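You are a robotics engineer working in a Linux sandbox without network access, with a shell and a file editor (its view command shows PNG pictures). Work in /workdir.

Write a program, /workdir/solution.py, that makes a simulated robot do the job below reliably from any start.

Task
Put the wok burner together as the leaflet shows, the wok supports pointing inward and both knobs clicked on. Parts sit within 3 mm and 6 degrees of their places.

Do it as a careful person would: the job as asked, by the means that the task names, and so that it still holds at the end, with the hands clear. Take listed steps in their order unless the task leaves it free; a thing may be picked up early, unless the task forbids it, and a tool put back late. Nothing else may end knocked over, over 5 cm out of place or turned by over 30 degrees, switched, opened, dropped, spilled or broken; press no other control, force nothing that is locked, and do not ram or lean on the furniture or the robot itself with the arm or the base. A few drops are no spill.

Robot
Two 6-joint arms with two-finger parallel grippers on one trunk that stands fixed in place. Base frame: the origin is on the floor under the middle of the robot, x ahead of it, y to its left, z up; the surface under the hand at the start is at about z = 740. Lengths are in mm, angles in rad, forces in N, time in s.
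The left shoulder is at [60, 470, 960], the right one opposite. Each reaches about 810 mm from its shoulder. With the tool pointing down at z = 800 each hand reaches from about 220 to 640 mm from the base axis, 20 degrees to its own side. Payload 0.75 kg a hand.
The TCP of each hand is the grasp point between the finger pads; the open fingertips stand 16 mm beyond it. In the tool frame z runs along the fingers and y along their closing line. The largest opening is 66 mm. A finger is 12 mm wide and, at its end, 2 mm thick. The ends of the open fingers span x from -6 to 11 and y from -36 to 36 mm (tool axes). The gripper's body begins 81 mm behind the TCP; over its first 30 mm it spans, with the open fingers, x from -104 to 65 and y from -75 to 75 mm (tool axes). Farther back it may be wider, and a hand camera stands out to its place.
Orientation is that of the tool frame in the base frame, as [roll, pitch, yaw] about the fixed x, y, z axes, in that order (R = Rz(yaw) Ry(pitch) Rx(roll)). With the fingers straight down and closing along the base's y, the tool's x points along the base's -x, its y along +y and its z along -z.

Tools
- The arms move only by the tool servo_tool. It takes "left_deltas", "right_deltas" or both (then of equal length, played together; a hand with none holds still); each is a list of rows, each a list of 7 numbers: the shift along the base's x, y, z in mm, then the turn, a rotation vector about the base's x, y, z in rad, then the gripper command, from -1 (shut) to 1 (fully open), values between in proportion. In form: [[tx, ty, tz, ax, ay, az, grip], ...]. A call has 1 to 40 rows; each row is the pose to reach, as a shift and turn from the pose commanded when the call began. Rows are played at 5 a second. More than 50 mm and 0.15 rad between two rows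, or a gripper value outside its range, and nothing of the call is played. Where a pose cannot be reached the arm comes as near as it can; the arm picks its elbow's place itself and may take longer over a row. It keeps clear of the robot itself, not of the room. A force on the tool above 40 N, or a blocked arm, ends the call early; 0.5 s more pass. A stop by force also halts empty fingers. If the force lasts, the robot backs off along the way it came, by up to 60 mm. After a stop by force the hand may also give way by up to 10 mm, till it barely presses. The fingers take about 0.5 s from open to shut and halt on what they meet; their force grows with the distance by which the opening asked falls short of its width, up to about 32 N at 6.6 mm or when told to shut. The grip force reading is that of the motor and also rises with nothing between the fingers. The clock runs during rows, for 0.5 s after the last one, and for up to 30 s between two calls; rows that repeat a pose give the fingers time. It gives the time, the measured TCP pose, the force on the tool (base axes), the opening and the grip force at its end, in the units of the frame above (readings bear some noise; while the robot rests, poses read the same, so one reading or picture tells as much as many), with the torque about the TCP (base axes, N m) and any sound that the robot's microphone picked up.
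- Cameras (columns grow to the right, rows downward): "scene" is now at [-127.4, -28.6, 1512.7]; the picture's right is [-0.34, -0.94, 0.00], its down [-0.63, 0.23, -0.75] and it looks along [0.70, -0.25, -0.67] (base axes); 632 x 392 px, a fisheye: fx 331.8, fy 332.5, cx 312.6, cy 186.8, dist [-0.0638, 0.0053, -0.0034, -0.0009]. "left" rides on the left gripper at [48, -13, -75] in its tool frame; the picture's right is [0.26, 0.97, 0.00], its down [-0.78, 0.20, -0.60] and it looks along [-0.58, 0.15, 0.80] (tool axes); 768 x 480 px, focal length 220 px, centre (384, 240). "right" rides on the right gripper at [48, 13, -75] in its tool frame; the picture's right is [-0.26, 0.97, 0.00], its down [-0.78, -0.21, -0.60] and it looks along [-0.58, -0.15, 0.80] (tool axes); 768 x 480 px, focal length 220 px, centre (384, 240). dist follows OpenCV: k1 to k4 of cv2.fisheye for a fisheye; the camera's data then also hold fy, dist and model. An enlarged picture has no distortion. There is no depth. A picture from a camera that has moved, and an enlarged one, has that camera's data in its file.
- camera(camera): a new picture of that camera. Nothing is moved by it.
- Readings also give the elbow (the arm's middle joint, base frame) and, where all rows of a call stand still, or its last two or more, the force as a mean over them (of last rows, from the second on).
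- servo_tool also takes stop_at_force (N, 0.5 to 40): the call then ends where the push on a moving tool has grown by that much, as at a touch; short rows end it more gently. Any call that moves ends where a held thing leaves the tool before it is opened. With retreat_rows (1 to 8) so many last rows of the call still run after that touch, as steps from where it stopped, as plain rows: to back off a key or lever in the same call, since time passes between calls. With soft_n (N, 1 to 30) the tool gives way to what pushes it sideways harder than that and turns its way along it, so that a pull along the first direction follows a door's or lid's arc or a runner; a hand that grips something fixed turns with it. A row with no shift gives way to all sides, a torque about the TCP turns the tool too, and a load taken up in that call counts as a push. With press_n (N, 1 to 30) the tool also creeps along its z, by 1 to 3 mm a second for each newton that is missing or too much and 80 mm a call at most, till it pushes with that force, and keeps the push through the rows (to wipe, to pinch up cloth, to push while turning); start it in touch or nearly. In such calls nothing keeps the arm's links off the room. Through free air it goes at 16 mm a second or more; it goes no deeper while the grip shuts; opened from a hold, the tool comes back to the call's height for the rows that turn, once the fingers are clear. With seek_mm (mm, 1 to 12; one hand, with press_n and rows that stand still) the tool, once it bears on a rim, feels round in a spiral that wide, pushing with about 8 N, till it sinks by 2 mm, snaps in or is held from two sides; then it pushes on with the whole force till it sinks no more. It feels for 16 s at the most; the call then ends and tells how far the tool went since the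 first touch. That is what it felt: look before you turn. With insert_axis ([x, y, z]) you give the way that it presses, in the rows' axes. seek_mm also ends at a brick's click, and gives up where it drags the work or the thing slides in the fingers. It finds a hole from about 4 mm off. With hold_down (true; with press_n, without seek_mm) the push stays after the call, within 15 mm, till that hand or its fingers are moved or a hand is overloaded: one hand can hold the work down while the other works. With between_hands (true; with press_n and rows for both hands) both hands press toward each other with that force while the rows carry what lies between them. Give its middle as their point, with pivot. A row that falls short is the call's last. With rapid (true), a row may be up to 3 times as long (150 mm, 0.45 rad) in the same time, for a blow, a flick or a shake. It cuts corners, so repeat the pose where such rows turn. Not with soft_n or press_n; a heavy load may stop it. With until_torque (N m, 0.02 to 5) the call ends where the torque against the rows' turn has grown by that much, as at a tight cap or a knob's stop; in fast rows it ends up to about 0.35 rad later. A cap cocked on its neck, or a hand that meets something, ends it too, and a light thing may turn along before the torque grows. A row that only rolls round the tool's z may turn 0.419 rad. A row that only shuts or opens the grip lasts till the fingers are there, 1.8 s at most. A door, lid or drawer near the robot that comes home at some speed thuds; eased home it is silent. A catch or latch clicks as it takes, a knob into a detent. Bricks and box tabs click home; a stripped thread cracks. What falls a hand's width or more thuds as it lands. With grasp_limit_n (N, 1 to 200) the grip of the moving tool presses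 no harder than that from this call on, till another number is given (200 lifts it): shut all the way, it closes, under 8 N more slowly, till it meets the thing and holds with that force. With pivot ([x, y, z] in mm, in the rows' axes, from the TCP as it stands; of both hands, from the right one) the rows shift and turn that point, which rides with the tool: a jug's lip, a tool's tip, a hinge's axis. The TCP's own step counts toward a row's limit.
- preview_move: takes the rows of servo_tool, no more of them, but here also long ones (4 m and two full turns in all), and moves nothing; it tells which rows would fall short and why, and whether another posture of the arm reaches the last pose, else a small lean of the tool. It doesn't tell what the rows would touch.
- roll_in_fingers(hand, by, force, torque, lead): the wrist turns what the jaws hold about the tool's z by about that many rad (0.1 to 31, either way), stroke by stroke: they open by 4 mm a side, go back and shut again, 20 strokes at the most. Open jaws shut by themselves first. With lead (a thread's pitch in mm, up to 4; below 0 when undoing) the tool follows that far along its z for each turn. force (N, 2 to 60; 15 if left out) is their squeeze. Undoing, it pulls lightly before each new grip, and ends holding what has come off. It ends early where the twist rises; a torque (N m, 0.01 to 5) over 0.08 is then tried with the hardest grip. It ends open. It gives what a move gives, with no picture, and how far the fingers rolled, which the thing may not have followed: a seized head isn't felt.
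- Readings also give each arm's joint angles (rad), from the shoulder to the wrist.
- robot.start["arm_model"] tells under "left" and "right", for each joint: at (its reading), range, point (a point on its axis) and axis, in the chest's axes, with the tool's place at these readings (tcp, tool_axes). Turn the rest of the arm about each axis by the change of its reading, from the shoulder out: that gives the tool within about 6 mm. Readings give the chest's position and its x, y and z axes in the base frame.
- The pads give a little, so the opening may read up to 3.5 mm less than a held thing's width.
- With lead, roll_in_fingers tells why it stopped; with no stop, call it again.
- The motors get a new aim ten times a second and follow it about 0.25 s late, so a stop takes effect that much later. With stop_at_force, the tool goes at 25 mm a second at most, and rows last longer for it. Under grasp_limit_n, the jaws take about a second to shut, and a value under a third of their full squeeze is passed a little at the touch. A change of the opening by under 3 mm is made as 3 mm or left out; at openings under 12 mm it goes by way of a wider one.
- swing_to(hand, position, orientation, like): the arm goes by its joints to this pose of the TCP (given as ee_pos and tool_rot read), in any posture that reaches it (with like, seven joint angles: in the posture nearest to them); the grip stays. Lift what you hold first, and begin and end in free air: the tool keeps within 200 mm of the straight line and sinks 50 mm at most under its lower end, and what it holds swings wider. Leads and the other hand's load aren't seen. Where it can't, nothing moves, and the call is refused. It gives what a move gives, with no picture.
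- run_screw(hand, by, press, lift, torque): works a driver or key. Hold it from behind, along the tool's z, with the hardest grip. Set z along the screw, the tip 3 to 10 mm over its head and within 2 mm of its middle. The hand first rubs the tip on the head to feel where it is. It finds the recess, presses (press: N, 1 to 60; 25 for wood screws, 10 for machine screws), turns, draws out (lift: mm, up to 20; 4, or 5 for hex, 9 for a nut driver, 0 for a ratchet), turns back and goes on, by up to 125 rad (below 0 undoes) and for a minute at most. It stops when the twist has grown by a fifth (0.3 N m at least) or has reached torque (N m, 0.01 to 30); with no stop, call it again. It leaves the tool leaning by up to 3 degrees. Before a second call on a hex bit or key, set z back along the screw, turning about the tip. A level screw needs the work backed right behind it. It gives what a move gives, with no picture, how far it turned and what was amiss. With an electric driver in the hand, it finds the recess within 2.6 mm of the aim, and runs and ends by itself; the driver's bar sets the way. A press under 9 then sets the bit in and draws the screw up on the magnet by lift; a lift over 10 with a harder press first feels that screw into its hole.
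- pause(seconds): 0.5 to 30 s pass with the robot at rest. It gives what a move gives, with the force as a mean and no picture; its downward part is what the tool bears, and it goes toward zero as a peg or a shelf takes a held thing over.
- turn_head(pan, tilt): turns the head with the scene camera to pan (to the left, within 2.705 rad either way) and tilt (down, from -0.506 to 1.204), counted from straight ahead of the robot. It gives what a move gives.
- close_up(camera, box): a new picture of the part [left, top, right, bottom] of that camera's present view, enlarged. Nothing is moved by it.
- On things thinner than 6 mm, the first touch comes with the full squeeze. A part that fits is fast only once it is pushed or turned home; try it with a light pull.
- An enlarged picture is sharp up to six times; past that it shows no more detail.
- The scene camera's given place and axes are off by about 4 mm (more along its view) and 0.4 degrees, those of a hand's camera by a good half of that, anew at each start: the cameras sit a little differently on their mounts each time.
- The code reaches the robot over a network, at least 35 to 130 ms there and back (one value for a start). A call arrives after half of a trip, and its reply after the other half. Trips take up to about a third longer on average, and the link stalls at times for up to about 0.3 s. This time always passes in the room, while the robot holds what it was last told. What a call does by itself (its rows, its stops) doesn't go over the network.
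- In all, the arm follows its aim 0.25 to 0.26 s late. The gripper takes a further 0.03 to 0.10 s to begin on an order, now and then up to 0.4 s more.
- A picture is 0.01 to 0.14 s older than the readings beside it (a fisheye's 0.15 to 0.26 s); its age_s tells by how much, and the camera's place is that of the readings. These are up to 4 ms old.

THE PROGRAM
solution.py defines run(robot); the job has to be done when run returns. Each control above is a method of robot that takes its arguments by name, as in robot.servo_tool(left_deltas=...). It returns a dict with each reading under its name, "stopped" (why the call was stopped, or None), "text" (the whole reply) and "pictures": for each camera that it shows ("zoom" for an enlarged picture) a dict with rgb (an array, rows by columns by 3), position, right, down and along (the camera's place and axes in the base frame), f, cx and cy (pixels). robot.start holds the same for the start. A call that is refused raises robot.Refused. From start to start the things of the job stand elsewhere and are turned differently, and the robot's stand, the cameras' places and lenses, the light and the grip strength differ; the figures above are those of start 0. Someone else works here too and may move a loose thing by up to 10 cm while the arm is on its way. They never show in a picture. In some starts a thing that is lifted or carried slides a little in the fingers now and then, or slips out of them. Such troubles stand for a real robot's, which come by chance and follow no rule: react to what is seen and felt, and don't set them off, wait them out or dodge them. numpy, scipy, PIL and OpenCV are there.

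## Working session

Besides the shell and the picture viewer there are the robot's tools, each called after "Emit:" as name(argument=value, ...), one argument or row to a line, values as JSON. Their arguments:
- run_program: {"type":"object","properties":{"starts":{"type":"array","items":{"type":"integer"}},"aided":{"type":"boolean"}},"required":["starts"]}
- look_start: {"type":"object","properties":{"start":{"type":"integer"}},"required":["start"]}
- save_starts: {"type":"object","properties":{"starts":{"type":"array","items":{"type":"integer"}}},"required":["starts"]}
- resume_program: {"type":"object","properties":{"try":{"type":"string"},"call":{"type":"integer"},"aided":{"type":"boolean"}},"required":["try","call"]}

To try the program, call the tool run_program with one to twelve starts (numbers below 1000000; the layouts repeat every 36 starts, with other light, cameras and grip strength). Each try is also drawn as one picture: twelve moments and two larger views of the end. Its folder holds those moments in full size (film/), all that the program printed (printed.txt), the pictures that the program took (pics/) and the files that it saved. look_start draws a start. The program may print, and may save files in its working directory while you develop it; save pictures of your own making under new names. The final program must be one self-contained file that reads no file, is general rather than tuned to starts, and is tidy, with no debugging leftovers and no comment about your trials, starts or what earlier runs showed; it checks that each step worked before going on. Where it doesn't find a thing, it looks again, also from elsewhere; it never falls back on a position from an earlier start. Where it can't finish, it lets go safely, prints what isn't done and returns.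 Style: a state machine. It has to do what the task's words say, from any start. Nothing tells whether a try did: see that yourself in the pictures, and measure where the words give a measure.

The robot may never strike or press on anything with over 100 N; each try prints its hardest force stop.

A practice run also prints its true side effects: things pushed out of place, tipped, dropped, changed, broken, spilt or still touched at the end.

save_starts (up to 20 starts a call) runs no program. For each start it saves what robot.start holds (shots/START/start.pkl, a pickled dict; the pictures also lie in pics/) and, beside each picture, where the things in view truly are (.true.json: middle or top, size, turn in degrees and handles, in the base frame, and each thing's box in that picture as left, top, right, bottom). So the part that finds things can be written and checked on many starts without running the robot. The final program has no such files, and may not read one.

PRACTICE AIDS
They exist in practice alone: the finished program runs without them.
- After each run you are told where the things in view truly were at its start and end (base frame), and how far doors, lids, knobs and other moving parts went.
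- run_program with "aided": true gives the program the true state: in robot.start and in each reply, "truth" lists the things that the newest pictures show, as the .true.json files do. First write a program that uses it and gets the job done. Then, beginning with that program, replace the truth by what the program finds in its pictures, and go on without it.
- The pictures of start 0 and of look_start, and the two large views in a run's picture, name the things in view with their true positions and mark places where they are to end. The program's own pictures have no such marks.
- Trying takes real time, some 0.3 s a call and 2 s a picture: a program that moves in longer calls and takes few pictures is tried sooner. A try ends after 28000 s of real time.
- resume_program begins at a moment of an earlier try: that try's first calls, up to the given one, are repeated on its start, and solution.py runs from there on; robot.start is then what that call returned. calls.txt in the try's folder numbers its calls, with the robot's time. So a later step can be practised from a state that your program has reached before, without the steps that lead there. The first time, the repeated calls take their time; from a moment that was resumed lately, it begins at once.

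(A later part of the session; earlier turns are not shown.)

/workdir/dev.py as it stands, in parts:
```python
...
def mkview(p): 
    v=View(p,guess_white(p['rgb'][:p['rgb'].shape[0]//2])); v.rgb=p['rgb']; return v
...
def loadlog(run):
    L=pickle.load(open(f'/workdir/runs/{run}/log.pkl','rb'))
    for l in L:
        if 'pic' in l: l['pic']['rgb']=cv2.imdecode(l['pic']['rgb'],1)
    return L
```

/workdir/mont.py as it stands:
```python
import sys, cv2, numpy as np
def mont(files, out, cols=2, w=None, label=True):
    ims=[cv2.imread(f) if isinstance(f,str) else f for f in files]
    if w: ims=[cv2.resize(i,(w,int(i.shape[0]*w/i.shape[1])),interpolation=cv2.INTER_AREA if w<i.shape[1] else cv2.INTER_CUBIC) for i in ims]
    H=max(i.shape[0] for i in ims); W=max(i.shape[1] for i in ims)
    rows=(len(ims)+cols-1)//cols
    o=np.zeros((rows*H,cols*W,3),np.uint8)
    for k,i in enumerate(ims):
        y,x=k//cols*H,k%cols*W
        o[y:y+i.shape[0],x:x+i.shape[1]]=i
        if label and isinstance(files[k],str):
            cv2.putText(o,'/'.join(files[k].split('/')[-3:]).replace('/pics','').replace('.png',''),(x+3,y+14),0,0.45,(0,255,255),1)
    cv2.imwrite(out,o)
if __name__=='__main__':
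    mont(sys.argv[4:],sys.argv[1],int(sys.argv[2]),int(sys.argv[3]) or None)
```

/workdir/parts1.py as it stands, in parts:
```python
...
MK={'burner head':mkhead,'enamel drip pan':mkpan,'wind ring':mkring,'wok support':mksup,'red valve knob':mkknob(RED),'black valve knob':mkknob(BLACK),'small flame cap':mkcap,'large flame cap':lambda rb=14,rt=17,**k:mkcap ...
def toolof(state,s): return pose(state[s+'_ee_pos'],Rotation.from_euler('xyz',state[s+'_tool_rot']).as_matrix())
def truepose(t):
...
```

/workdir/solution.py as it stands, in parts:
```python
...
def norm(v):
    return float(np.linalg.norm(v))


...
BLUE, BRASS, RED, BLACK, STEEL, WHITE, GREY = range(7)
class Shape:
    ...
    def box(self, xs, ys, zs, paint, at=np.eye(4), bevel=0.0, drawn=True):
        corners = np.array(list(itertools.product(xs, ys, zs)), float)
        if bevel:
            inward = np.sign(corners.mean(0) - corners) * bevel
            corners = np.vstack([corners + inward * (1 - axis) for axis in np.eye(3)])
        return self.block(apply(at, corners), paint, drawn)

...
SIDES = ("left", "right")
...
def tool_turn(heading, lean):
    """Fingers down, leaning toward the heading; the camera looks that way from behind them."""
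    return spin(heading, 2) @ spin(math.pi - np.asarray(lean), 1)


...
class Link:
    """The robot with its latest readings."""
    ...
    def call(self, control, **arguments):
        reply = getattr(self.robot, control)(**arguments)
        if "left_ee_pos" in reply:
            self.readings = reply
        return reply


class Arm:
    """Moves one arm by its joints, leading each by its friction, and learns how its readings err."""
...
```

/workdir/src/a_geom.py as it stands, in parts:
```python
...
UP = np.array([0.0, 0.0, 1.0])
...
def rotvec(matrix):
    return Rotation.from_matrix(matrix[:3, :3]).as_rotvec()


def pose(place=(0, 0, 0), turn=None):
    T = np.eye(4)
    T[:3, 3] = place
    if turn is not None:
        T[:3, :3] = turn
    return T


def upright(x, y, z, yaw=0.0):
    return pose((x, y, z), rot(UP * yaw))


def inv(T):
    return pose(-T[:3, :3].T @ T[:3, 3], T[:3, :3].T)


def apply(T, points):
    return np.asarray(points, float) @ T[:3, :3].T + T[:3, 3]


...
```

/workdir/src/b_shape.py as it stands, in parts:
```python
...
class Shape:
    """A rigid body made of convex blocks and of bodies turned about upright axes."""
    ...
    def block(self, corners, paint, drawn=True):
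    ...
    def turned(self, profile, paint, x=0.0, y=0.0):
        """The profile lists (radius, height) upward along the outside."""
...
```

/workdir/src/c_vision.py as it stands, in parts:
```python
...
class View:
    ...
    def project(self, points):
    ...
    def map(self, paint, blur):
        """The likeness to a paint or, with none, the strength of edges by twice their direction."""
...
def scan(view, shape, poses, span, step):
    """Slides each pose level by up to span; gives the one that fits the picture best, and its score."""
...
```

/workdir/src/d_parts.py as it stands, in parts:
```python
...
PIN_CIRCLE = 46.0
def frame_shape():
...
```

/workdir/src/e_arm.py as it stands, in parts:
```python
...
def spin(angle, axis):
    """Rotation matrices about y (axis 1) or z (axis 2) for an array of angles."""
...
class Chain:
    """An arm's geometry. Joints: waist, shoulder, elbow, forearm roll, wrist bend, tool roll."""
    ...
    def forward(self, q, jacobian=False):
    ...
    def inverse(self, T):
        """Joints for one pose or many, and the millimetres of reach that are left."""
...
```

View /workdir/v/a.png

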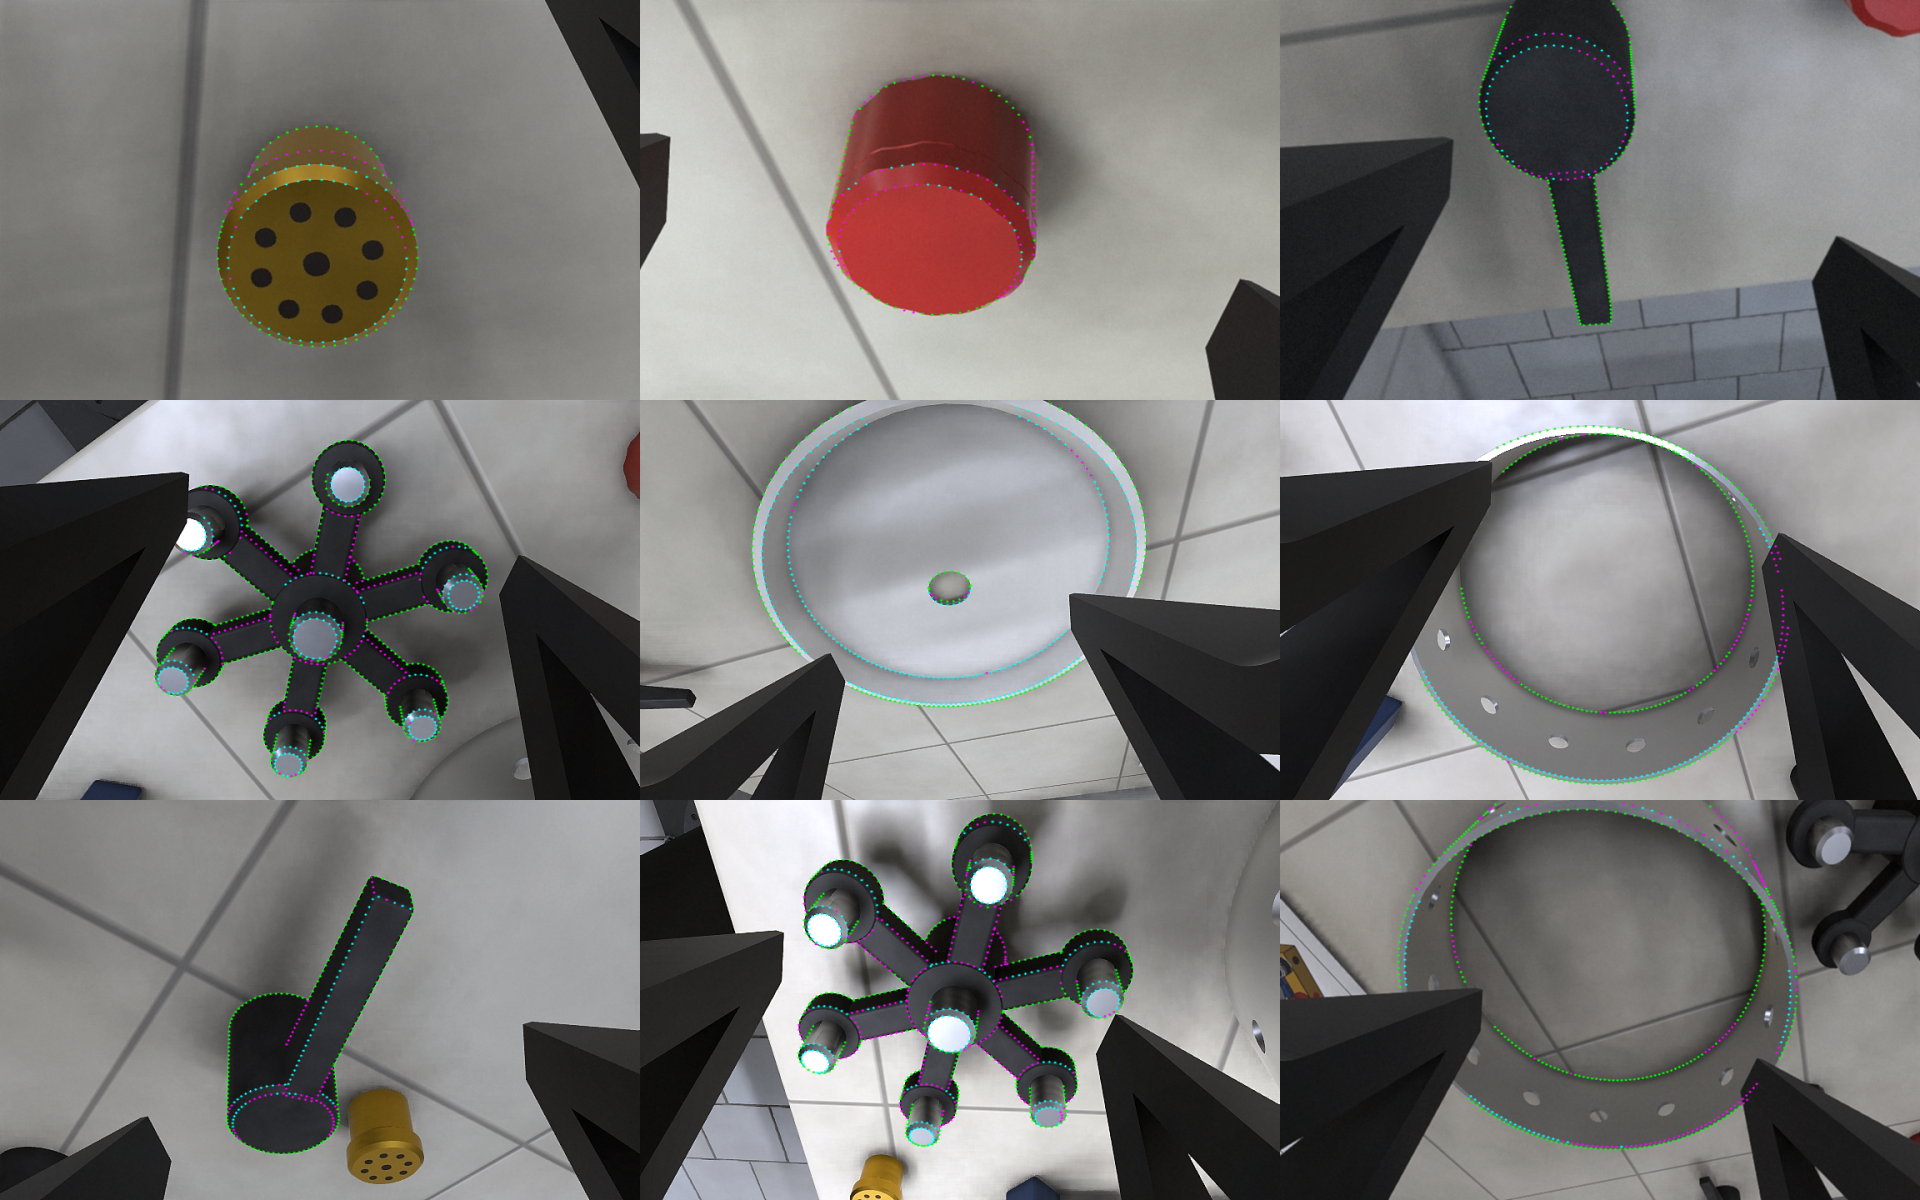

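```bash
cd /workdir && cat >> src/d_parts.py <<'EOF'


def cap_shape(radius):
    return Shape(1.5).turned([(0, 0), (radius - 0.1, 0), (radius - 0.1, 17.8), (radius + 2, 17.8), (radius + 2, 23.4),
                              (radius + 0.5, 24.9), (0, 24.9)], BRASS)


def knob_shape(paint):
    return Shape(1.5).turned([(0, 0), (14.9, 0), (15.3, 20.1), (13.5, 22), (0, 22)], paint)


def support_shape():
    """The arm points along -x."""
    s = Shape(1.5).turned([(0, 0), (15, 0), (15, 32.5), (13.5, 34), (0, 34)], BLACK)
    corners = (-12, 20.2), (-12, 33.9), (-64, 27.6), (-64, 21.2)
    return s.block([(x, y, z) for y in (-4.25, 4.25) for x, z in corners], BLACK)


def head_shape():
    s = Shape(2.0).turned([(0, 0), (16, 0), (16, 38), (0, 38)], BLACK)
    s.turned([(8, 38), (8, 53.4), (6.5, 54.9), (0, 54.9)], STEEL)
    for k in range(6):
        spoke = upright(0, 0, 0, k * math.pi / 3)
        x, y, _ = apply(spoke, (PIN_CIRCLE, 0, 0))
        s.box((10, 40), (-5.6, 5.6), (27.7, 37.6), BLACK, spoke)
        s.turned([(0, 28.8), (11, 28.8), (11, 38), (0, 38)], BLACK, x, y)
        s.turned([(6, 38), (6, 53.4), (4.5, 54.9), (0, 54.9)], STEEL, x, y)
    return s


def pan_shape():
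    return Shape(3.0, True).turned([(9.7, 0), (72, 0), (78, 18), (74.9, 18), (69, 2.9), (9.7, 2.9), (9.7, 0)], WHITE)


def ring_shape():
    return Shape(3.0, True).turned([(84.5, 0), (87, 0), (87, 60), (84.5, 60), (84.5, 0)], GREY)
EOF
sed -i "s/^def toolof/MK={'burner head':head_shape,'enamel drip pan':pan_shape,'wind ring':ring_shape,'wok support':support_shape,'red valve knob':lambda:knob_shape(RED),'black valve knob':lambda:knob_shape(BLACK),'small flame cap':lambda:cap_shape(11),'large flame cap':lambda:cap_shape(15)}\ndef toolof/" parts1.py
python3 parts1.py > t3.txt; cat an3.py frame1.py | head -40; python3 -c "
import pickle
d=pickle.load(open('armerr.pkl','rb')); print(type(d),len(d)); x=d[0] if isinstance(d,list) else d; print([ (type(a),getattr(a,'shape',None)) for a in x] if isinstance(x,(list,tuple)) else x.keys())"
```

```text
from dev import *
from fing2 import tool
out=pickle.load(open('armerr.pkl','rb'))
for st,h,tag,s,cam,T,M,q in out:
    E=inv(M)
    if h=='scene': print(st,'scene',apply(E,cam[:3,3])-cam[:3,3],np.degrees(rotvec(E))); continue
    if st==2: continue
    W=tool(s,h); D=inv(W)@E@W
    print(st,h,tag,'%.2f'%q,'base',apply(E,W[:3,3])-W[:3,3],np.degrees(rotvec(E)),'tool',D[:3,3],np.degrees(rotvec(D)),np.array(s[h+'_joint angles'])[[0,1,3,4,5,6]])
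from frame0 import *
from fing2 import mkfing,tool
FING=mkfing(66,-1.5,9.5,1,nx0=-15,nx1=23,ny=25)
C={2:(406.5,-145),8:(456.5,5),10:(456.5,-95)}
obs=[]; s=mkframe(post=11,rw=5,r0=16,r1=26,cw=6,c0=14,c1=26)
for st in C:
    L=pickle.load(open(f'runs/004_start{st}/log.pkl','rb')); T=upright(*C[st],740); last={}
    for l in L[1:]:
        v=mkview(l['pic']); h=l['cam']
        scr=[] if h=='scene' else [(FING,tool(l['state'],h))]
        M,q,n=fit0([v],[(s,T)],v.eye,[8]*3+[.06]*3,[30,30,25,12,6,4],scr)
        if l['tag']=='small' and len(obs)%3: v.image=None; obs.append(None); continue
        obs.append([[v],M@T,scr,st,h,l['tag'],q,n])
obs=[o for o in obs if o]
print([round(o[6],2) for o in obs])
obs=[o for o in obs if o[6]>0.3]
import inspect
par={k:p.default for k,p in inspect.signature(mkframe).parameters.items()}; par.update(rw=5,r0=16,r1=26,cw=6,c0=14,c1=26)
free='post ph peg rw r0 r1 cw c0 c1 sr sh sc vx0 vx1 vy vh v0 stx sty sth stR top'.split()
par=bundle(mkframe,par,free,obs,iters=3,reach=7)
par=bundle(mkframe,par,free,obs,iters=3,reach=3,creases=True)
s=mkframe(**par)
mont([draw(o[0][0],[(s,o[1])],o[2],k=1.5,reach=3,crop=(70,0,700,330) if o[4]!='scene' else None) for o in (obs[0],obs[5],obs[9],obs[20])],'v/a.png',2)
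<class 'list'> 123
[(<class 'int'>, None), (<class 'str'>, None), (<class 'str'>, None), (<class 'dict'>, None), (<class 'numpy.ndarray'>, (4, 4)), (<class 'numpy.ndarray'>, (4, 4)), (<class 'numpy.ndarray'>, (4, 4)), (<class 'numpy.float64'>, ())]
```

```bash
cd /workdir && cat > an6.py <<'EOF'
from parts1 import *
from scipy.optimize import least_squares
st0=pickle.load(open('shots/0/start.pkl','rb'))
def tau(ch,q):
    waist=spin(q[0],2); fore=waist@spin(q[1]+q[2],1); rolled=fore@spin(q[3],2); R=rolled@spin(q[4],1)@spin(q[5],2)
    u=waist@spin(q[1]+ch.crook,1)[:,2]; f=fore[:,2]; h=R[:,2]
    axes=np.array([UP, waist[:, 1], waist[:, 1], fore[:, 2], rolled[:, 1], R[:, 2]])
    t=lambda v:axes@np.cross(v,-UP)
    return t(u)*[0,1,0,0,0,0]+t(f)*[0,.6,.6,0,0,0]+t(h)*[0,.15,.15,.15,.15,0]
D={}
for st,h,tag,s,cam,T,M,q in pickle.load(open('armerr.pkl','rb')):
    if h=='scene' or q<0.3: continue
    D.setdefault(('f%d'%st,h),[]).append((toolof(s,h),M@T,T,np.array([1,1,1,150,150,150.]),tag))
OBS=pickle.load(open('obs6.pkl','rb'))
for n in OBS:
    for v,T3,scr,run_,s,state,T,q2 in OBS[n]:
        if q2<0.3: continue
        w={'burner head':[1,1,1,150,150,50],'enamel drip pan':[1,1,1,150,150,0],'wind ring':[1,1,1,150,150,0],'wok support':[1,1,.7,40,40,40]}.get(n,[1,1,.5,30,30,0])
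        D.setdefault((run_[4:],s),[]).append((toolof(state,s),T3,T,np.array(w,float),n))
for key,obs in D.items():
    ch=Chain(st0,key[1])
    def res(p,raw=False):
        out=[]
        for tool,seen,true,w,_ in obs:
            q=ch.inverse(tool)[0]; tt=ch.forward(q+p[:6]+np.r_[0,p[6:10],0]*tau(ch,q))@pose(p[10:13])
            got=tt@inv(tool)@seen; e=np.r_[got[:3,3]-true[:3,3],rotvec(got@inv(true))]
            out.append(e*w if not raw else e*(w>0)*[1,1,1,57,57,57]*np.where((w<100)&(np.arange(6)>2),np.nan,1))
        return np.concatenate(out+([p[:6]/0.05,p[6:10]/0.05,p[10:13]/1.5] if not raw else []))
    print(key,len(obs))
    for name,idx in (('off',[0,1,2,3,4,5,10,11,12]),('all',list(range(13)))):
        def full(x): p=np.zeros(13); p[idx]=x; return p
        r=least_squares(lambda x:res(full(x)),np.zeros(len(idx)),loss='soft_l1'); p=full(r.x)
        e=res(p,True).reshape(-1,6); print('  ',name,'off',(p[:6]*1e3).round(0),'comp',(p[6:10]*1e3).round(0),'mount',p[10:].round(1),'rms',np.sqrt(np.nanmean(e**2,0)))
EOF
python3 an6.py 2>/dev/null
```

```text
('f2', 'left') 20
   off off [-10.  -1. -10.  21.   7. -12.] comp [0. 0. 0. 0.] mount [-2.5  2.9  2.7] rms [0.73 0.34 0.29 0.06 0.15 0.1 ]
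   all off [ -9.   4.  -0.  21.   6. -10.] comp [ -1. -23.  -3.  27.] mount [-2.3  2.3  1.8] rms [0.7  0.35 0.25 0.06 0.15 0.11]
('f2', 'right') 20
   off off [ 20.  17. -18. -68.  13.   7.] comp [0. 0. 0. 0.] mount [-1.   1.   0.2] rms [0.21 0.32 0.29 0.12 0.11 0.1 ]
   all off [ 20.  21. -19. -68.  13.   7.] comp [-4.  1.  1. -2.] mount [-1.  1.  0.] rms [0.21 0.31 0.25 0.12 0.11 0.1 ]
('f8', 'left') 20
   off off [ -4.  -3.   1.  -8. -29.  -4.] comp [0. 0. 0. 0.] mount [-1.9 -1.4 -0.9] rms [0.23 0.4  0.28 0.1  0.09 0.1 ]
   all off [ -4. -11.   6.  -8. -28.  -5.] comp [ 5. -4. -1.  2.] mount [-2.  -1.1 -0.2] rms [0.22 0.39 0.16 0.1  0.09 0.11]
('f8', 'right') 20
   off off [-10.   2.  -8.  14.  30.  26.] comp [0. 0. 0. 0.] mount [ 0.9 -0.1 -0.4] rms [0.36 0.31 0.16 0.08 0.1  0.08]
   all off [-10.   1.  -3.  14.  30.  26.] comp [ 1. -8.  1. 14.] mount [ 0.9 -0.  -0.4] rms [0.33 0.31 0.17 0.08 0.09 0.08]
('f10', 'left') 20
   off off [ -1.  -2.   5.  -1. -17.  24.] comp [0. 0. 0. 0.] mount [ 0.9 -0.5 -5.1] rms [0.27 0.27 0.22 0.08 0.08 0.06]
   all off [ -1. -11.   4.  -1. -18.  24.] comp [ 3.  9. -2. 12.] mount [ 1.  -0.3 -3.5] rms [0.29 0.31 0.22 0.1  0.08 0.06]
('f10', 'right') 20
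   off off [   7.    3.   -6.  -15.   -3. -114.] comp [0. 0. 0. 0.] mount [ 0.8  1.3 -0.1] rms [0.19 0.31 0.14 0.06 0.06 0.04]
   all off [   7.    0.   -6.  -15.   -4. -114.] comp [2. 1. 0. 6.] mount [ 0.8  1.3 -0. ] rms [0.2  0.3  0.16 0.06 0.06 0.04]
('start0', 'left') 19
   off off [ 26.  -7.   2. -71.  10. -29.] comp [0. 0. 0. 0.] mount [ 2.4  4.1 -1.2] rms [1.78 2.17 1.3  1.53 0.86  nan]
   all off [ 26.  -7.  -1. -71.   8. -29.] comp [-2. 12. 15. -3.] mount [ 2.2  4.1 -1. ] rms [1.67 2.26 1.34 1.54 0.86  nan]
('start9', 'left') 16
   off off [-12. -12.  12.  21. -20. -13.] comp [0. 0. 0. 0.] mount [0.5 2.9 0.6] rms [1.21 1.1  1.03 0.27 0.46  nan]
   all off [-12. -16.   9.  22. -23. -13.] comp [ 0. 14. 18. -7.] mount [0.2 2.9 0.9] rms [1.18 1.07 1.17 0.29 0.45  nan]
('start16', 'left') 15
   off off [ 26.  21. -38. -37.  72.  -9.] comp [0. 0. 0. 0.] mount [-1.  -0.5  0.4] rms [2.16 3.   1.86 1.04 1.04  nan]
   all off [ 26.  41. -40. -36.  72.  -9.] comp [-17.   2.   4.  -4.] mount [-1.6 -0.4  0. ] rms [2.24 2.91 1.2  1.09 0.99  nan]
('start0', 'right') 16
   off off [-12.   3.  -4.  45.  -2.  25.] comp [0. 0. 0. 0.] mount [-0.3 -1.4  1. ] rms [0.69 0.59 0.85 0.39 0.58  nan]
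   all off [-12.   2.  -6.  45.  -4.  26.] comp [-1. 11.  4. -9.] mount [-0.4 -1.4  1.3] rms [0.57 0.59 0.84 0.4  0.58  nan]
('start9', 'right') 18
   off off [ 16.   5.  -7. -36.  -3. -40.] comp [0. 0. 0. 0.] mount [ 0.5 -0.1  1.7] rms [0.49 1.36 0.61 0.77 0.33  nan]
   all off [ 16.  14. -16. -36.  -3. -40.] comp [ -8.  20.  -4. -15.] mount [ 0.5 -0.1  1.5] rms [0.47 1.29 0.53 0.77 0.34  nan]
('start16', 'right') 16
   off off [  6.  20. -26. -19.  40. -39.] comp [0. 0. 0. 0.] mount [ 1.4  2.8 -2.4] rms [1.69 2.24 1.2  0.18 0.73  nan]
   all off [  6.  27. -27. -19.  40. -39.] comp [-7.  4. 22. 30.] mount [ 1.4  2.8 -2. ] rms [1.55 2.24 0.93 0.17 0.73  nan]
```

```bash
cd /workdir && cat > exp.py <<'EOF'

import pickle
np.set_printoptions(precision=2,suppress=True,linewidth=200)
LOG=[]
def run(robot):
    link=Link(robot); A={s:Arm(link,s) for s in SIDES}; rng=np.random.default_rng(1)
    cmd={}
    def brief(r): return ' | '.join(l for l in r['text'].split('\n') if not l.startswith(('right','chest','head','left_joint','left_elbow','left joints')))
    try:
        for s,k in zip(SIDES,(1,-1)):
            G=pose([300,400*k,1000],tool_turn(0,0))
            r=link.call('swing_to',hand=s,position=[300,400*k,1000],orientation=[math.pi,0,math.pi])
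            cmd[s]=G
        def go(qs,tag,rest=0,m=1):
            rows={}
            n=m
            for s in SIDES:
                B=A[s].chain.forward(qs[s]); n=max(n,int(max(norm(B[:3,3]-cmd[s][:3,3])/35,norm(rotvec(B@inv(cmd[s])))/0.1))+1)
            for s in SIDES:
                q0=A[s].chain.inverse(cmd[s])[0]; rr=[]
                for k in range(n):
                    B=A[s].chain.forward(q0+(qs[s]-q0)*(k+1)/n); rr.append([*map(float,B[:3,3]-cmd[s][:3,3]),*map(float,rotvec(B@inv(cmd[s]))),1.0])
                rows[s+'_deltas']=rr+[rr[-1]]*rest; cmd[s]=B
            r=link.call('servo_tool',**rows)
            LOG.append(dict(tag=tag,t=r['t'],cmd={s:qs[s].copy() for s in SIDES},q={s:A[s].joints for s in SIDES},ja={s:r[s+'_joint angles'] for s in SIDES},F={s:r[s+'_force']+r[s+'_torque'] for s in SIDES},stopped=r['stopped'],n=n))
            if r['stopped']: print(r['text'])
        base={s:A[s].chain.inverse(pose([450,200*k,900],tool_turn(-0.5*k,0.2)))[0] for s,k in zip(SIDES,(1,-1))}
        for rep in range(2):
            go({s:base[s]-0.05 for s in SIDES},'big'); go(base,'big')
            for k in range(30):
                go({s:base[s]+(k+1)*1e-3 for s in SIDES},'ramp')
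        for rep in range(6):
            go({s:base[s]-0.05 for s in SIDES},'big'); go(base,'rep',m=1+3*(rep//2))
        G=pose([250,440,790],tool_turn(0,0))
        r=link.call('swing_to',hand='left',position=[250,440,850],orientation=[math.pi,0,math.pi])
        r=link.call('servo_tool',left_deltas=[[0,0,-30,0,0,0,-1],[0,0,-60,0,0,0,-1],[0,0,-75,0,0,0,-1]]); print('down',brief(r))
        r=link.call('servo_tool',left_deltas=[[0,0,-20,0,0,0,-1],[0,0,-40,0,0,0,-1]],stop_at_force=6); print('touch',r['stopped'],brief(r))
        r=link.call('servo_tool',left_deltas=[[0,0,0,0,0,0,-1]]*3); print('still',brief(r))
        r=link.call('servo_tool',left_deltas=[[0,0,0,0,0,0,-1]]*6,press_n=10); print('press',brief(r))
        r=link.call('servo_tool',left_deltas=[[0,0,0,0,0,0,-1]]*3); print('still',brief(r))
        r=link.call('servo_tool',left_deltas=[[0,0,0,0,0,0,-1]]*3,press_n=10,seek_mm=3,insert_axis=[0,0,-1]); print('seek',r['stopped'],brief(r))
        r=link.call('servo_tool',left_deltas=[[0,0,0,0,0,0,-1]]*3); print('still',brief(r))
        for k in range(4):
            r=link.call('servo_tool',left_deltas=[[0,0,10,0,0,0,-1]]*2); print('up',brief(r))
    finally: pickle.dump(LOG,open('log.pkl','wb'))
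EOF
cat src/[a-y]_*.py exp.py > solution.py
```

```text
(no output)
```

Emit:
run_program(
  starts=[0],
  aided=true,
)

```text
start 0: the program ran to its end; ended at 107 s after 90 calls; force stops 1, the hardest at 50 N; side effects: none; picture: runs/008_start0/film.png
truly, at the start (base frame, mm): enamel drip pan middle [580.0, -329.0, 749.0], turned -90.0 degrees; burner head middle [332.0, 133.0, 767.0], turned 15.0 degrees; small flame cap middle [426.0, -544.0, 752.0], turned -106.0 degrees; small flame cap middle [303.0, -438.0, 752.0], turned 82.0 degrees; small flame cap middle [429.0, -325.0, 752.0], turned 56.0 degrees; small flame cap middle [345.0, -287.0, 752.0], turned 47.0 degrees; small flame cap middle [285.0, 10.0, 752.0], turned 23.0 degrees; small flame cap middle [582.0, -549.0, 752.0], turned -107.0 degrees; large flame cap middle [302.0, -364.0, 752.0], turned -17.0 degrees; wind ring middle [512.0, 157.0, 770.0], turned 174.0 degrees; wok support middle [482.0, -468.0, 757.0], turned 119.0 degrees; wok support middle [713.0, -384.0, 757.0], turned -79.0 degrees; wok support middle [700.0, 264.0, 757.0], turned -141.0 degrees; wok support middle [393.0, 356.0, 757.0], turned 103.0 degrees; red valve knob middle [358.0, 268.0, 751.0], turned -78.0 degrees; black valve knob middle [302.0, 342.0, 751.0], turned -91.0 degrees
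truly, at the end (base frame, mm): enamel drip pan middle [580.0, -329.0, 749.0], turned -90.0 degrees; burner head middle [332.0, 133.0, 767.0], turned 15.0 degrees; small flame cap middle [426.0, -544.0, 752.0], turned -106.0 degrees; small flame cap middle [303.0, -438.0, 752.0], turned 82.0 degrees; small flame cap middle [429.0, -325.0, 752.0], turned 56.0 degrees; small flame cap middle [345.0, -287.0, 752.0], turned 47.0 degrees; small flame cap middle [285.0, 10.0, 752.0], turned 23.0 degrees; small flame cap middle [582.0, -549.0, 752.0], turned -107.0 degrees; large flame cap middle [302.0, -364.0, 752.0], turned -17.0 degrees; wind ring middle [512.0, 157.0, 770.0], turned 174.0 degrees; wok support middle [482.0, -468.0, 757.0], turned 119.0 degrees; wok support middle [700.0, 264.0, 757.0], turned -141.0 degrees; wok support middle [393.0, 356.0, 757.0], turned 103.0 degrees; red valve knob middle [358.0, 268.0, 751.0], turned -78.0 degrees; black valve knob middle [302.0, 342.0, 751.0], turned -91.0 degrees; burner frame middle [440.0, -95.0, 785.0], turned -90.0 degrees
ed pose is now the measured one
still t: 82.0 | left_ee_pos: [253.0, 440.3, 756.0] | left_tool_rot: [-3.141, 0.007, 3.138] | left_force: [-2.4, -2.2, 5.8] | left_mean force: [-2.31, -1.59, 5.0] | left_torque: [0.05, 0.22, -0.07] | left_finger_gap: 0.0 | left_finger_force: 0.0 | stops so far: 1, the hardest at 50 N
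press t: 83.8 | left_ee_pos: [253.1, 440.3, 755.7] | left_tool_rot: [-3.141, 0.008, 3.138] | left_force: [-2.3, -1.8, 17.0] | left_mean force: [-4.8, -1.15, 19.61] | left_torque: [0.09, 0.27, -0.03] | left_finger_gap: 0.2 | left_finger_force: 0.6 | stops so far: 1, the hardest at 50 N
still t: 85.1 | left_ee_pos: [253.1, 440.3, 755.8] | left_tool_rot: [-3.14, 0.008, 3.138] | left_force: [-2.9, -2.7, 16.1] | left_mean force: [-2.08, -2.25, 17.02] | left_torque: [0.06, 0.3, -0.04] | left_finger_gap: 0.0 | left_finger_force: 0.1 | stops so far: 1, the hardest at 50 N
seek None t: 101.9 | left_ee_pos: [252.9, 443.3, 755.7] | left_tool_rot: [-3.14, 0.023, 3.141] | left_force: [-9.5, 9.8, 22.2] | left_mean force: [-1.8, -0.76, 17.83] | left_torque: [0.01, -0.22, 0.03] | left_finger_gap: 0.0 | left_finger_force: 0.1 | the left tool went since the first touch: [-0.3, 3.5, 0.1] | stops so far: 1, the hardest at 50 N
still t: 103.1 | left_ee_pos: [252.9, 443.1, 755.7] | left_tool_rot: [-3.14, 0.021, -3.141] | left_force: [-10.1, 7.6, 20.9] | left_mean force: [-9.69, 8.84, 21.94] | left_torque: [0.03, -0.29, 0.01] | left_finger_gap: 0.0 | left_finger_force: 0.0 | stops so far: 1, the hardest at 50 N
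up t: 104.1 | left_ee_pos: [247.4, 442.0, 758.5] | left_tool_rot: [3.14, -0.007, 3.138] | left_force: [1.7, 1.2, -13.5] | left_torque: [-0.1, -0.45, -0.05] | left_finger_gap: 0.0 | left_finger_force: 0.0 | stops so far: 1, the hardest at 50 N
up t: 105.1 | left_ee_pos: [247.1, 441.9, 767.9] | left_tool_rot: [-3.141, -0.008, 3.14] | left_force: [0.5, 1.6, -13.3] | left_torque: [-0.08, -0.43, 0.05] | left_finger_gap: 0.0 | left_finger_force: 0.0 | stops so far: 1, the hardest at 50 N
up t: 106.2 | left_ee_pos: [246.3, 440.9, 778.0] | left_tool_rot: [-3.141, -0.008, 3.14] | left_force: [0.5, -0.2, -13.5] | left_torque: [-0.11, -0.41, 0.07] | left_finger_gap: 0.0 | left_finger_force: 0.0 | stops so far: 1, the hardest at 50 N
up t: 107.2 | left_ee_pos: [244.9, 441.4, 787.6] | left_tool_rot: [3.14, -0.014, 3.14] | left_force: [-1.7, -1.0, -13.7] | left_torque: [-0.11, -0.41, 0.11] | left_finger_gap: 0.0 | left_finger_force: 0.1 | stops so far: 1, the hardest at 50 N
```

```bash
cd /workdir && python3 - <<'EOF'
import pickle,numpy as np
np.set_printoptions(linewidth=220,formatter={'float':lambda x:'%4.0f'%x})
L=pickle.load(open('runs/008_start0/log.pkl','rb'))
for s in ('right',):
  q0=L[1]['cmd'][s]
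  for j in range(6):
    for a,b in ((1,32),(33,64)): print(s,j,np.array([(l['q'][s][j]-q0[j])*1e3 for l in L[a:b]]))
  for l in L[64:]:
    if l['tag']=='rep': print(l['n'],np.round((l['cmd'][s]-l['q'][s])*1e3,1).tolist())
EOF
```

```text
right 0 [  -2   -1   -1    2    2    5    5    6    5    6    8   10   11   11   12   11   12   13   17   19   19   21   23   23   23   24   26   26   26   26   27]
right 0 [  -1   -0    2    2    3    3    6    7    9    9    9    9   10   11   14   14   15   16   16   18   19   19   19   23   25   25   24   26   27   28   29]
right 1 [   8    9   10   10   10   11   11   13   14   16   16   16   22   23   22   22   22   23   24   25   24   25   25   26   28   29   30   34   34   35   35]
right 1 [   7    8    9    9    8    9    8   11   12   17   17   17   17   21   21   23   22   24   24   24   25   25   26   26   27   29   29   31   31   32   33]
right 2 [  -7   -2   -0    4    5    4    5    4    6    6    7    9    8    7   13   14   15   15   17   15   18   22   23   27   27   27   27   29   30   29   31]
right 2 [ -13   -5   -2    8    9    8    9    9    9    9   10   11   13   13   14   12   15   15   16   21   22   24   23   26   25   25   30   31   31   37   37]
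right 3 [  -3   -3    2   -1    1    0    0    7    7    7    7    7   12   12   12   17   17   17   17   17   17   15   15   19   21   19   19   25   24   25   30]
right 3 [  -3   -2   -3   -0    2    3    2    1    1    7    7   10   11   12   12   12   14   15   15   15   20   21   21   18   17   18   22   22   22   23   24]
right 4 [  -5   -6    0   -2    3    5    4    6    4    8    9    9   17   19   14   14   14   17   16   19   18   18   20   18   19   22   21   28   27   29   28]
right 4 [   2    4    2   -3    1    4    3    4    4   13   12   11   10   15   14   16   14   18   18   16   16   18   20   19   22   22   20   23   22   21   25]
right 5 [  -5   -4   -2    2   -0    2    2    5    2    3    4    6    9   11   12   11   11   11   15   18   18   20   22   22   21   23   23   26   28   28   26]
right 5 [  -4   -3   -1   -1    2    1    5    7    8    9   10    8   11   11   14   15   15   16   16   18   18   17   17   22   25   26   22   25   26   27   32]
2 [1.2, -0.6, 1.2, 4.2, 7.0, 3.2]
2 [1.0, -1.8, 3.0, 4.9, 7.4, 0.7]
4 [-0.1, -1.1, -0.7, 4.5, 5.4, -0.2]
4 [3.2, -0.7, -7.8, 4.1, 14.2, 3.0]
7 [1.2, -1.4, -0.9, 6.1, 5.7, 2.0]
7 [2.6, -1.6, -1.7, 4.6, 6.9, -0.6]
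```

```bash
cd /workdir && head -3 runs/008_start0/printed.txt | cut -c1-700
```

```text
down t: 78.9 | left_ee_pos: [252.7, 439.8, 776.9] | left_tool_rot: [3.14, 0.003, 3.138] | left_force: [3.2, -2.6, 6.7] | left_torque: [0.07, 0.35, -0.07] | left_finger_gap: 0.0 | left_finger_force: 22.9
touch stopped in row 2 (left hand): the force on the tool passed its limit at 50 N (the readings are from after the stop); the commanded pose is now the measured one t: 80.8 | left_ee_pos: [252.9, 440.2, 756.0] | left_tool_rot: [-3.141, 0.007, 3.138] | left_force: [0.5, -1.0, 4.5] | left_torque: [0.07, 0.23, -0.08] | left_finger_gap: 0.0 | left_finger_force: 0.1 | stops so far: 1, the hardest at 50 N | stopped in row 2 (left hand): the force on the tool passed its limit at 50 N (the readings are from after the stop); the commanded pose is now the measured one
still t: 82.0 | left_ee_pos: [253.0, 440.3, 756.0] | left_tool_rot: [-3.141, 0.007, 3.138] | left_force: [-2.4, -2.2, 5.8] | left_mean force: [-2.31, -1.59, 5.0] | left_torque: [0.05, 0.22, -0.07] | left_finger_gap: 0.0 | left_finger_force: 0.0 | stops so far: 1, the hardest at 50 N
```

```bash
cd /workdir && cat > an7.py <<'EOF'
from dev import *
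st=pickle.load(open('shots/0/start.pkl','rb'))
def tau(ch,q):
    waist=spin(q[0],2); fore=waist@spin(q[1]+q[2],1); rolled=fore@spin(q[3],2); R=rolled@spin(q[4],1)@spin(q[5],2)
    u=waist@spin(q[1]+ch.crook,1)[:,2]; f=fore[:,2]; h=R[:,2]
    axes=np.array([UP, waist[:, 1], waist[:, 1], fore[:, 2], rolled[:, 1], R[:, 2]])
    t=lambda v:axes@np.cross(v,-UP)
    return t(u)*[0,1,0,0,0,0]+t(f)*[0,.6,.6,0,0,0]+t(h)*[0,.15,.15,.15,.15,0]
for run_ in ('007_start0','007_start9','007_start16'):
  L=pickle.load(open(f'runs/{run_}/log.pkl','rb'))
  for s in SIDES:
    ch=Chain(st,s); L2=[l for l in L]
    D=np.array([l['cmd'][s]-l['q'][s] for l in L2]); TQ=np.array([ch.forward(l['q'][s],True).T@(np.array(l['F'][s])*[1e-3,1e-3,1e-3,1,1,1]) for l in L2]); G=np.array([tau(ch,l['q'][s]) for l in L2])
    out=[]
    for j in range(6):
        X=np.c_[D[:,j],G[:,j],np.ones(len(D))] if j in(1,2) else np.c_[D[:,j],np.ones(len(D))]
        c=np.linalg.lstsq(X,TQ[:,j],rcond=None)[0]; out.append('%s r%.2f/%.2f'%(c.round(1),(X@c-TQ[:,j]).std(),TQ[:,j].std()))
    print(run_,s,*out)
EOF
python3 an7.py
```

```text
007_start0 left [-26.  -0.] r0.31/0.32 [-98.3  -1.2  -0.3] r1.25/1.90 [-303.5   -3.1    0.2] r1.60/2.74 [-15.8  -0. ] r0.15/0.16 [-117.3   -0.2] r1.22/1.39 [-4.4 -0. ] r0.05/0.06
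007_start0 right [-37.7  -0. ] r0.28/0.31 [-102.2   -0.6   -0.8] r1.21/1.91 [-295.7   -0.2   -1.5] r1.45/2.75 [-16.3  -0. ] r0.17/0.17 [-105.     0.1] r1.29/1.40 [-4.2 -0. ] r0.05/0.05
007_start9 left [-37.6  -0. ] r0.28/0.30 [-95.5  -1.1  -0.5] r1.17/1.80 [-282.6   -0.4   -1.2] r1.41/2.49 [-15.1  -0. ] r0.14/0.14 [-92.2  -0.1] r1.22/1.29 [-1. -0.] r0.05/0.05
007_start9 right [-41.6  -0. ] r0.27/0.30 [-104.1   -1.    -0.4] r1.31/2.05 [-307.8   -5.1    0.8] r1.40/2.77 [-23.3  -0. ] r0.16/0.18 [-77.8  -0. ] r1.30/1.36 [-3.5 -0. ] r0.06/0.06
007_start16 left [-47.5  -0. ] r0.31/0.35 [-85.2  -0.9  -0.3] r1.12/1.69 [-275.6   -3.7    0.6] r1.55/2.47 [-25.2  -0. ] r0.15/0.17 [-59.1  -0.1] r1.24/1.28 [-2.6 -0. ] r0.06/0.06
007_start16 right [-41.6  -0. ] r0.28/0.32 [-92.3  -1.   -0.3] r1.04/1.63 [-232.4    0.1   -1.4] r1.45/2.18 [-20.8  -0. ] r0.17/0.19 [-32.  -0.] r1.13/1.14 [-1.8 -0. ] r0.06/0.06
```

```bash
cd /workdir && cat > t4.py <<'EOF'
from dev import *
L=loadlog('006_start0')
a=L[0]['pic']['rgb'][:,:,::-1]
ims=[cv2.resize(a[20:260,130:514],None,fx=2,fy=2,interpolation=cv2.INTER_CUBIC)]
W=[l for l in L if l['tag']=='enamel drip pan wide']
ims+=[W[k]['pic']['rgb'][:,:,::-1] for k in (3,4)]
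W=[l for l in L if l['tag']=='wind ring wide']
ims+=[W[k]['pic']['rgb'][:,:,::-1] for k in (0,)]
mont(ims,'v/a.png',2)
EOF
python3 t4.py; ls shots/0/pics; python3 -c "
import json; d=json.load(open('/workdir/shots/0/pics/000_scene.true.json')); print([ (t['name']) for t in (d if isinstance(d,list) else d['things'])])"
```

```text
000_left.json
000_left.png
000_left.true.json
000_right.json
000_right.png
000_right.true.json
000_scene.json
000_scene.png
000_scene.true.json
['enamel drip pan', 'burner head', 'small flame cap', 'small flame cap', 'small flame cap', 'small flame cap', 'small flame cap', 'small flame cap', 'large flame cap', 'wind ring', 'wok support', 'wok support', 'wok support', 'wok support', 'red valve knob', 'black valve knob']
```

View /workdir/v/a.png

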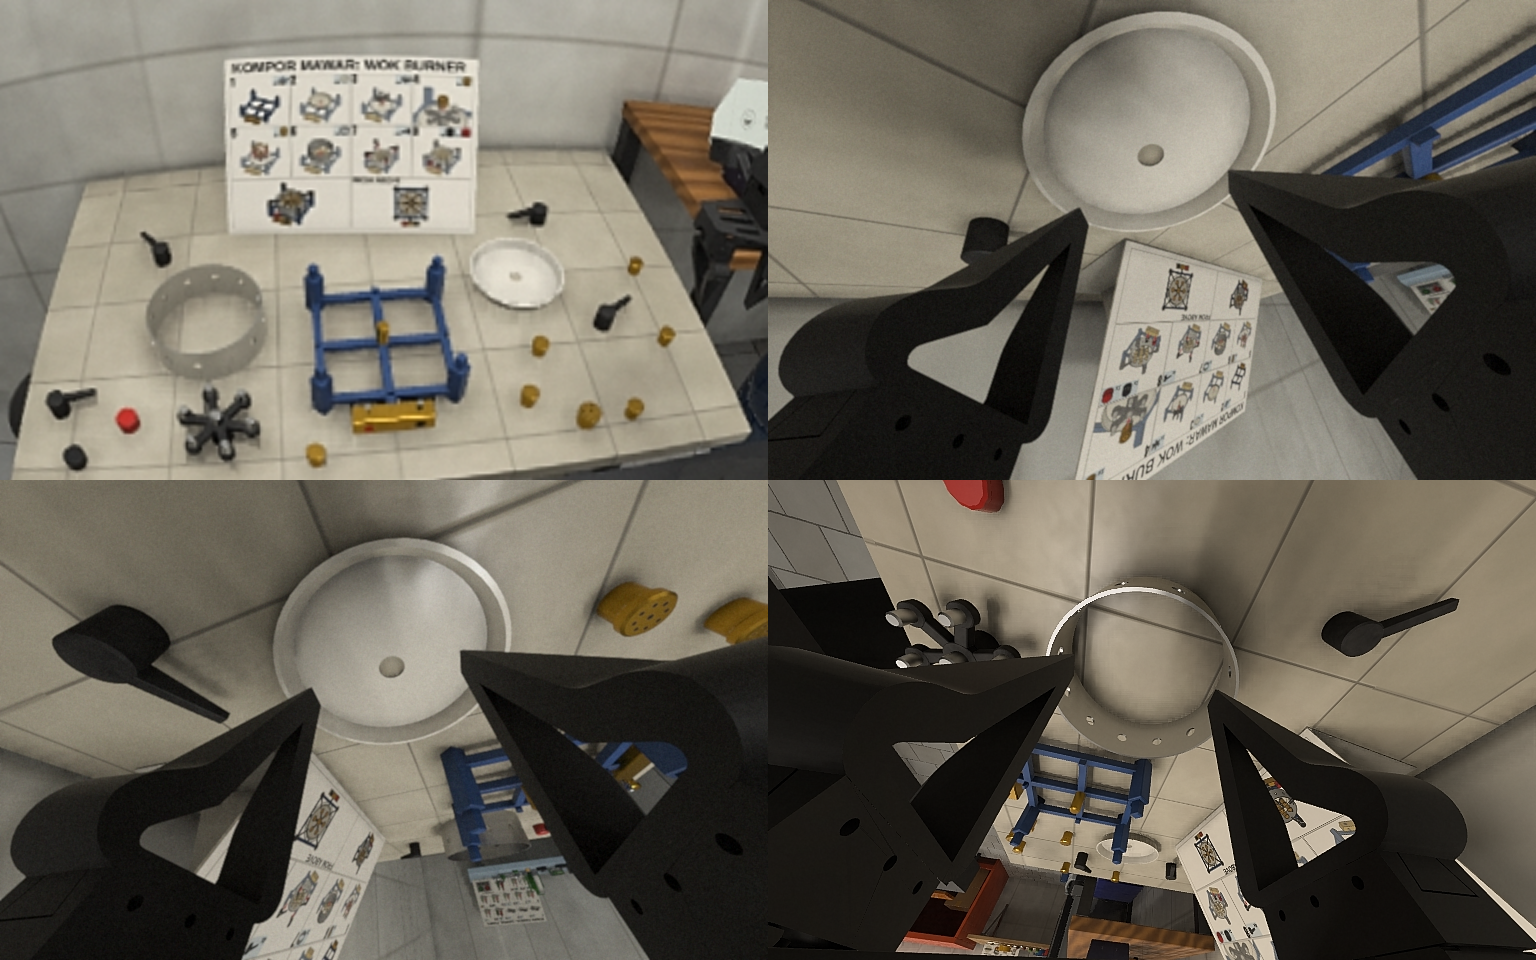

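```bash
cd /workdir && cat > t4.py <<'EOF'
from dev import *
from scipy.optimize import least_squares
L=loadlog('006_start0'); v=mkview(L[0]['pic'])
px=np.array([(229,233),(475,233),(479,60),(225,60)])/2+[130,20]-0.25
def quad(p): x,y0,y1,dx,h=p; return np.array([(x,y1,0),(x,y0,0),(x+dx,y0,h),(x+dx,y1,h)])
F=np.array([456.5,-95,740])
r=least_squares(lambda p:(v.project(quad(p)+F)-px).ravel(),[220,-150,200,100,250]); print(r.x,r.fun)
ims=[]
for st in range(20):
    s=pickle.load(open(f'shots/{st}/start.pkl','rb')); v=mkview(s['pictures']['scene']); sh=frame_shape()
    best=max((scan(v,sh,[upright(x,y,740)],36,6) for x in(406,456,506) for y in(-145,-95,-45,5,55)),key=lambda t:t[1]); F=best[0][:3,3]
    print(st,F[:2],round(best[1],2),end='; ')
    im=v.rgb[:,:,::-1].copy(); cv2.polylines(im,[np.int32(v.project(quad(r.x)+F)*16)],True,(0,0,255),1,cv2.LINE_AA,4)
    c=v.project(F+[150,0,60]).astype(int); x0=np.clip(c[0]-130,0,372); y0=np.clip(c[1]-100,0,192); ims.append(im[y0:y0+200,x0:x0+260])
mont(ims,'v/a.png',5,330)
EOF
python3 t4.py
```

```text
[ 270.53 -200.05  224.98  129.68  275.92] [ 3.34  3.89  1.3  -4.31 -1.38 -3.15 -2.46  3.28]
0 [462. -89.] 0.37; 1 [ 412. -139.] 0.5; 2 [ 406. -139.] 0.57; 3 [506. -39.] 0.6; 4 [394. -45.] 0.48; 5 [412. -95.] 0.49; 6 [450. -95.] 0.43; 7 [ 456. -101.] 0.44; 8 [444.   5.] 0.38; 9 [506.  -1.] 0.33; 10 [ 456. -101.] 0.46; 11 [500. -45.] 0.46; 12 [456.  11.] 0.42; 13 [ 542. -101.] 0.27; 14 [412. -51.] 0.37; 15 [ 456. -145.] 0.37; 16 [500. -89.] 0.4; 17 [ 412. -145.] 0.47; 18 [ 400. -139.] 0.46; 19 [400. -45.] 0.41; 
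```

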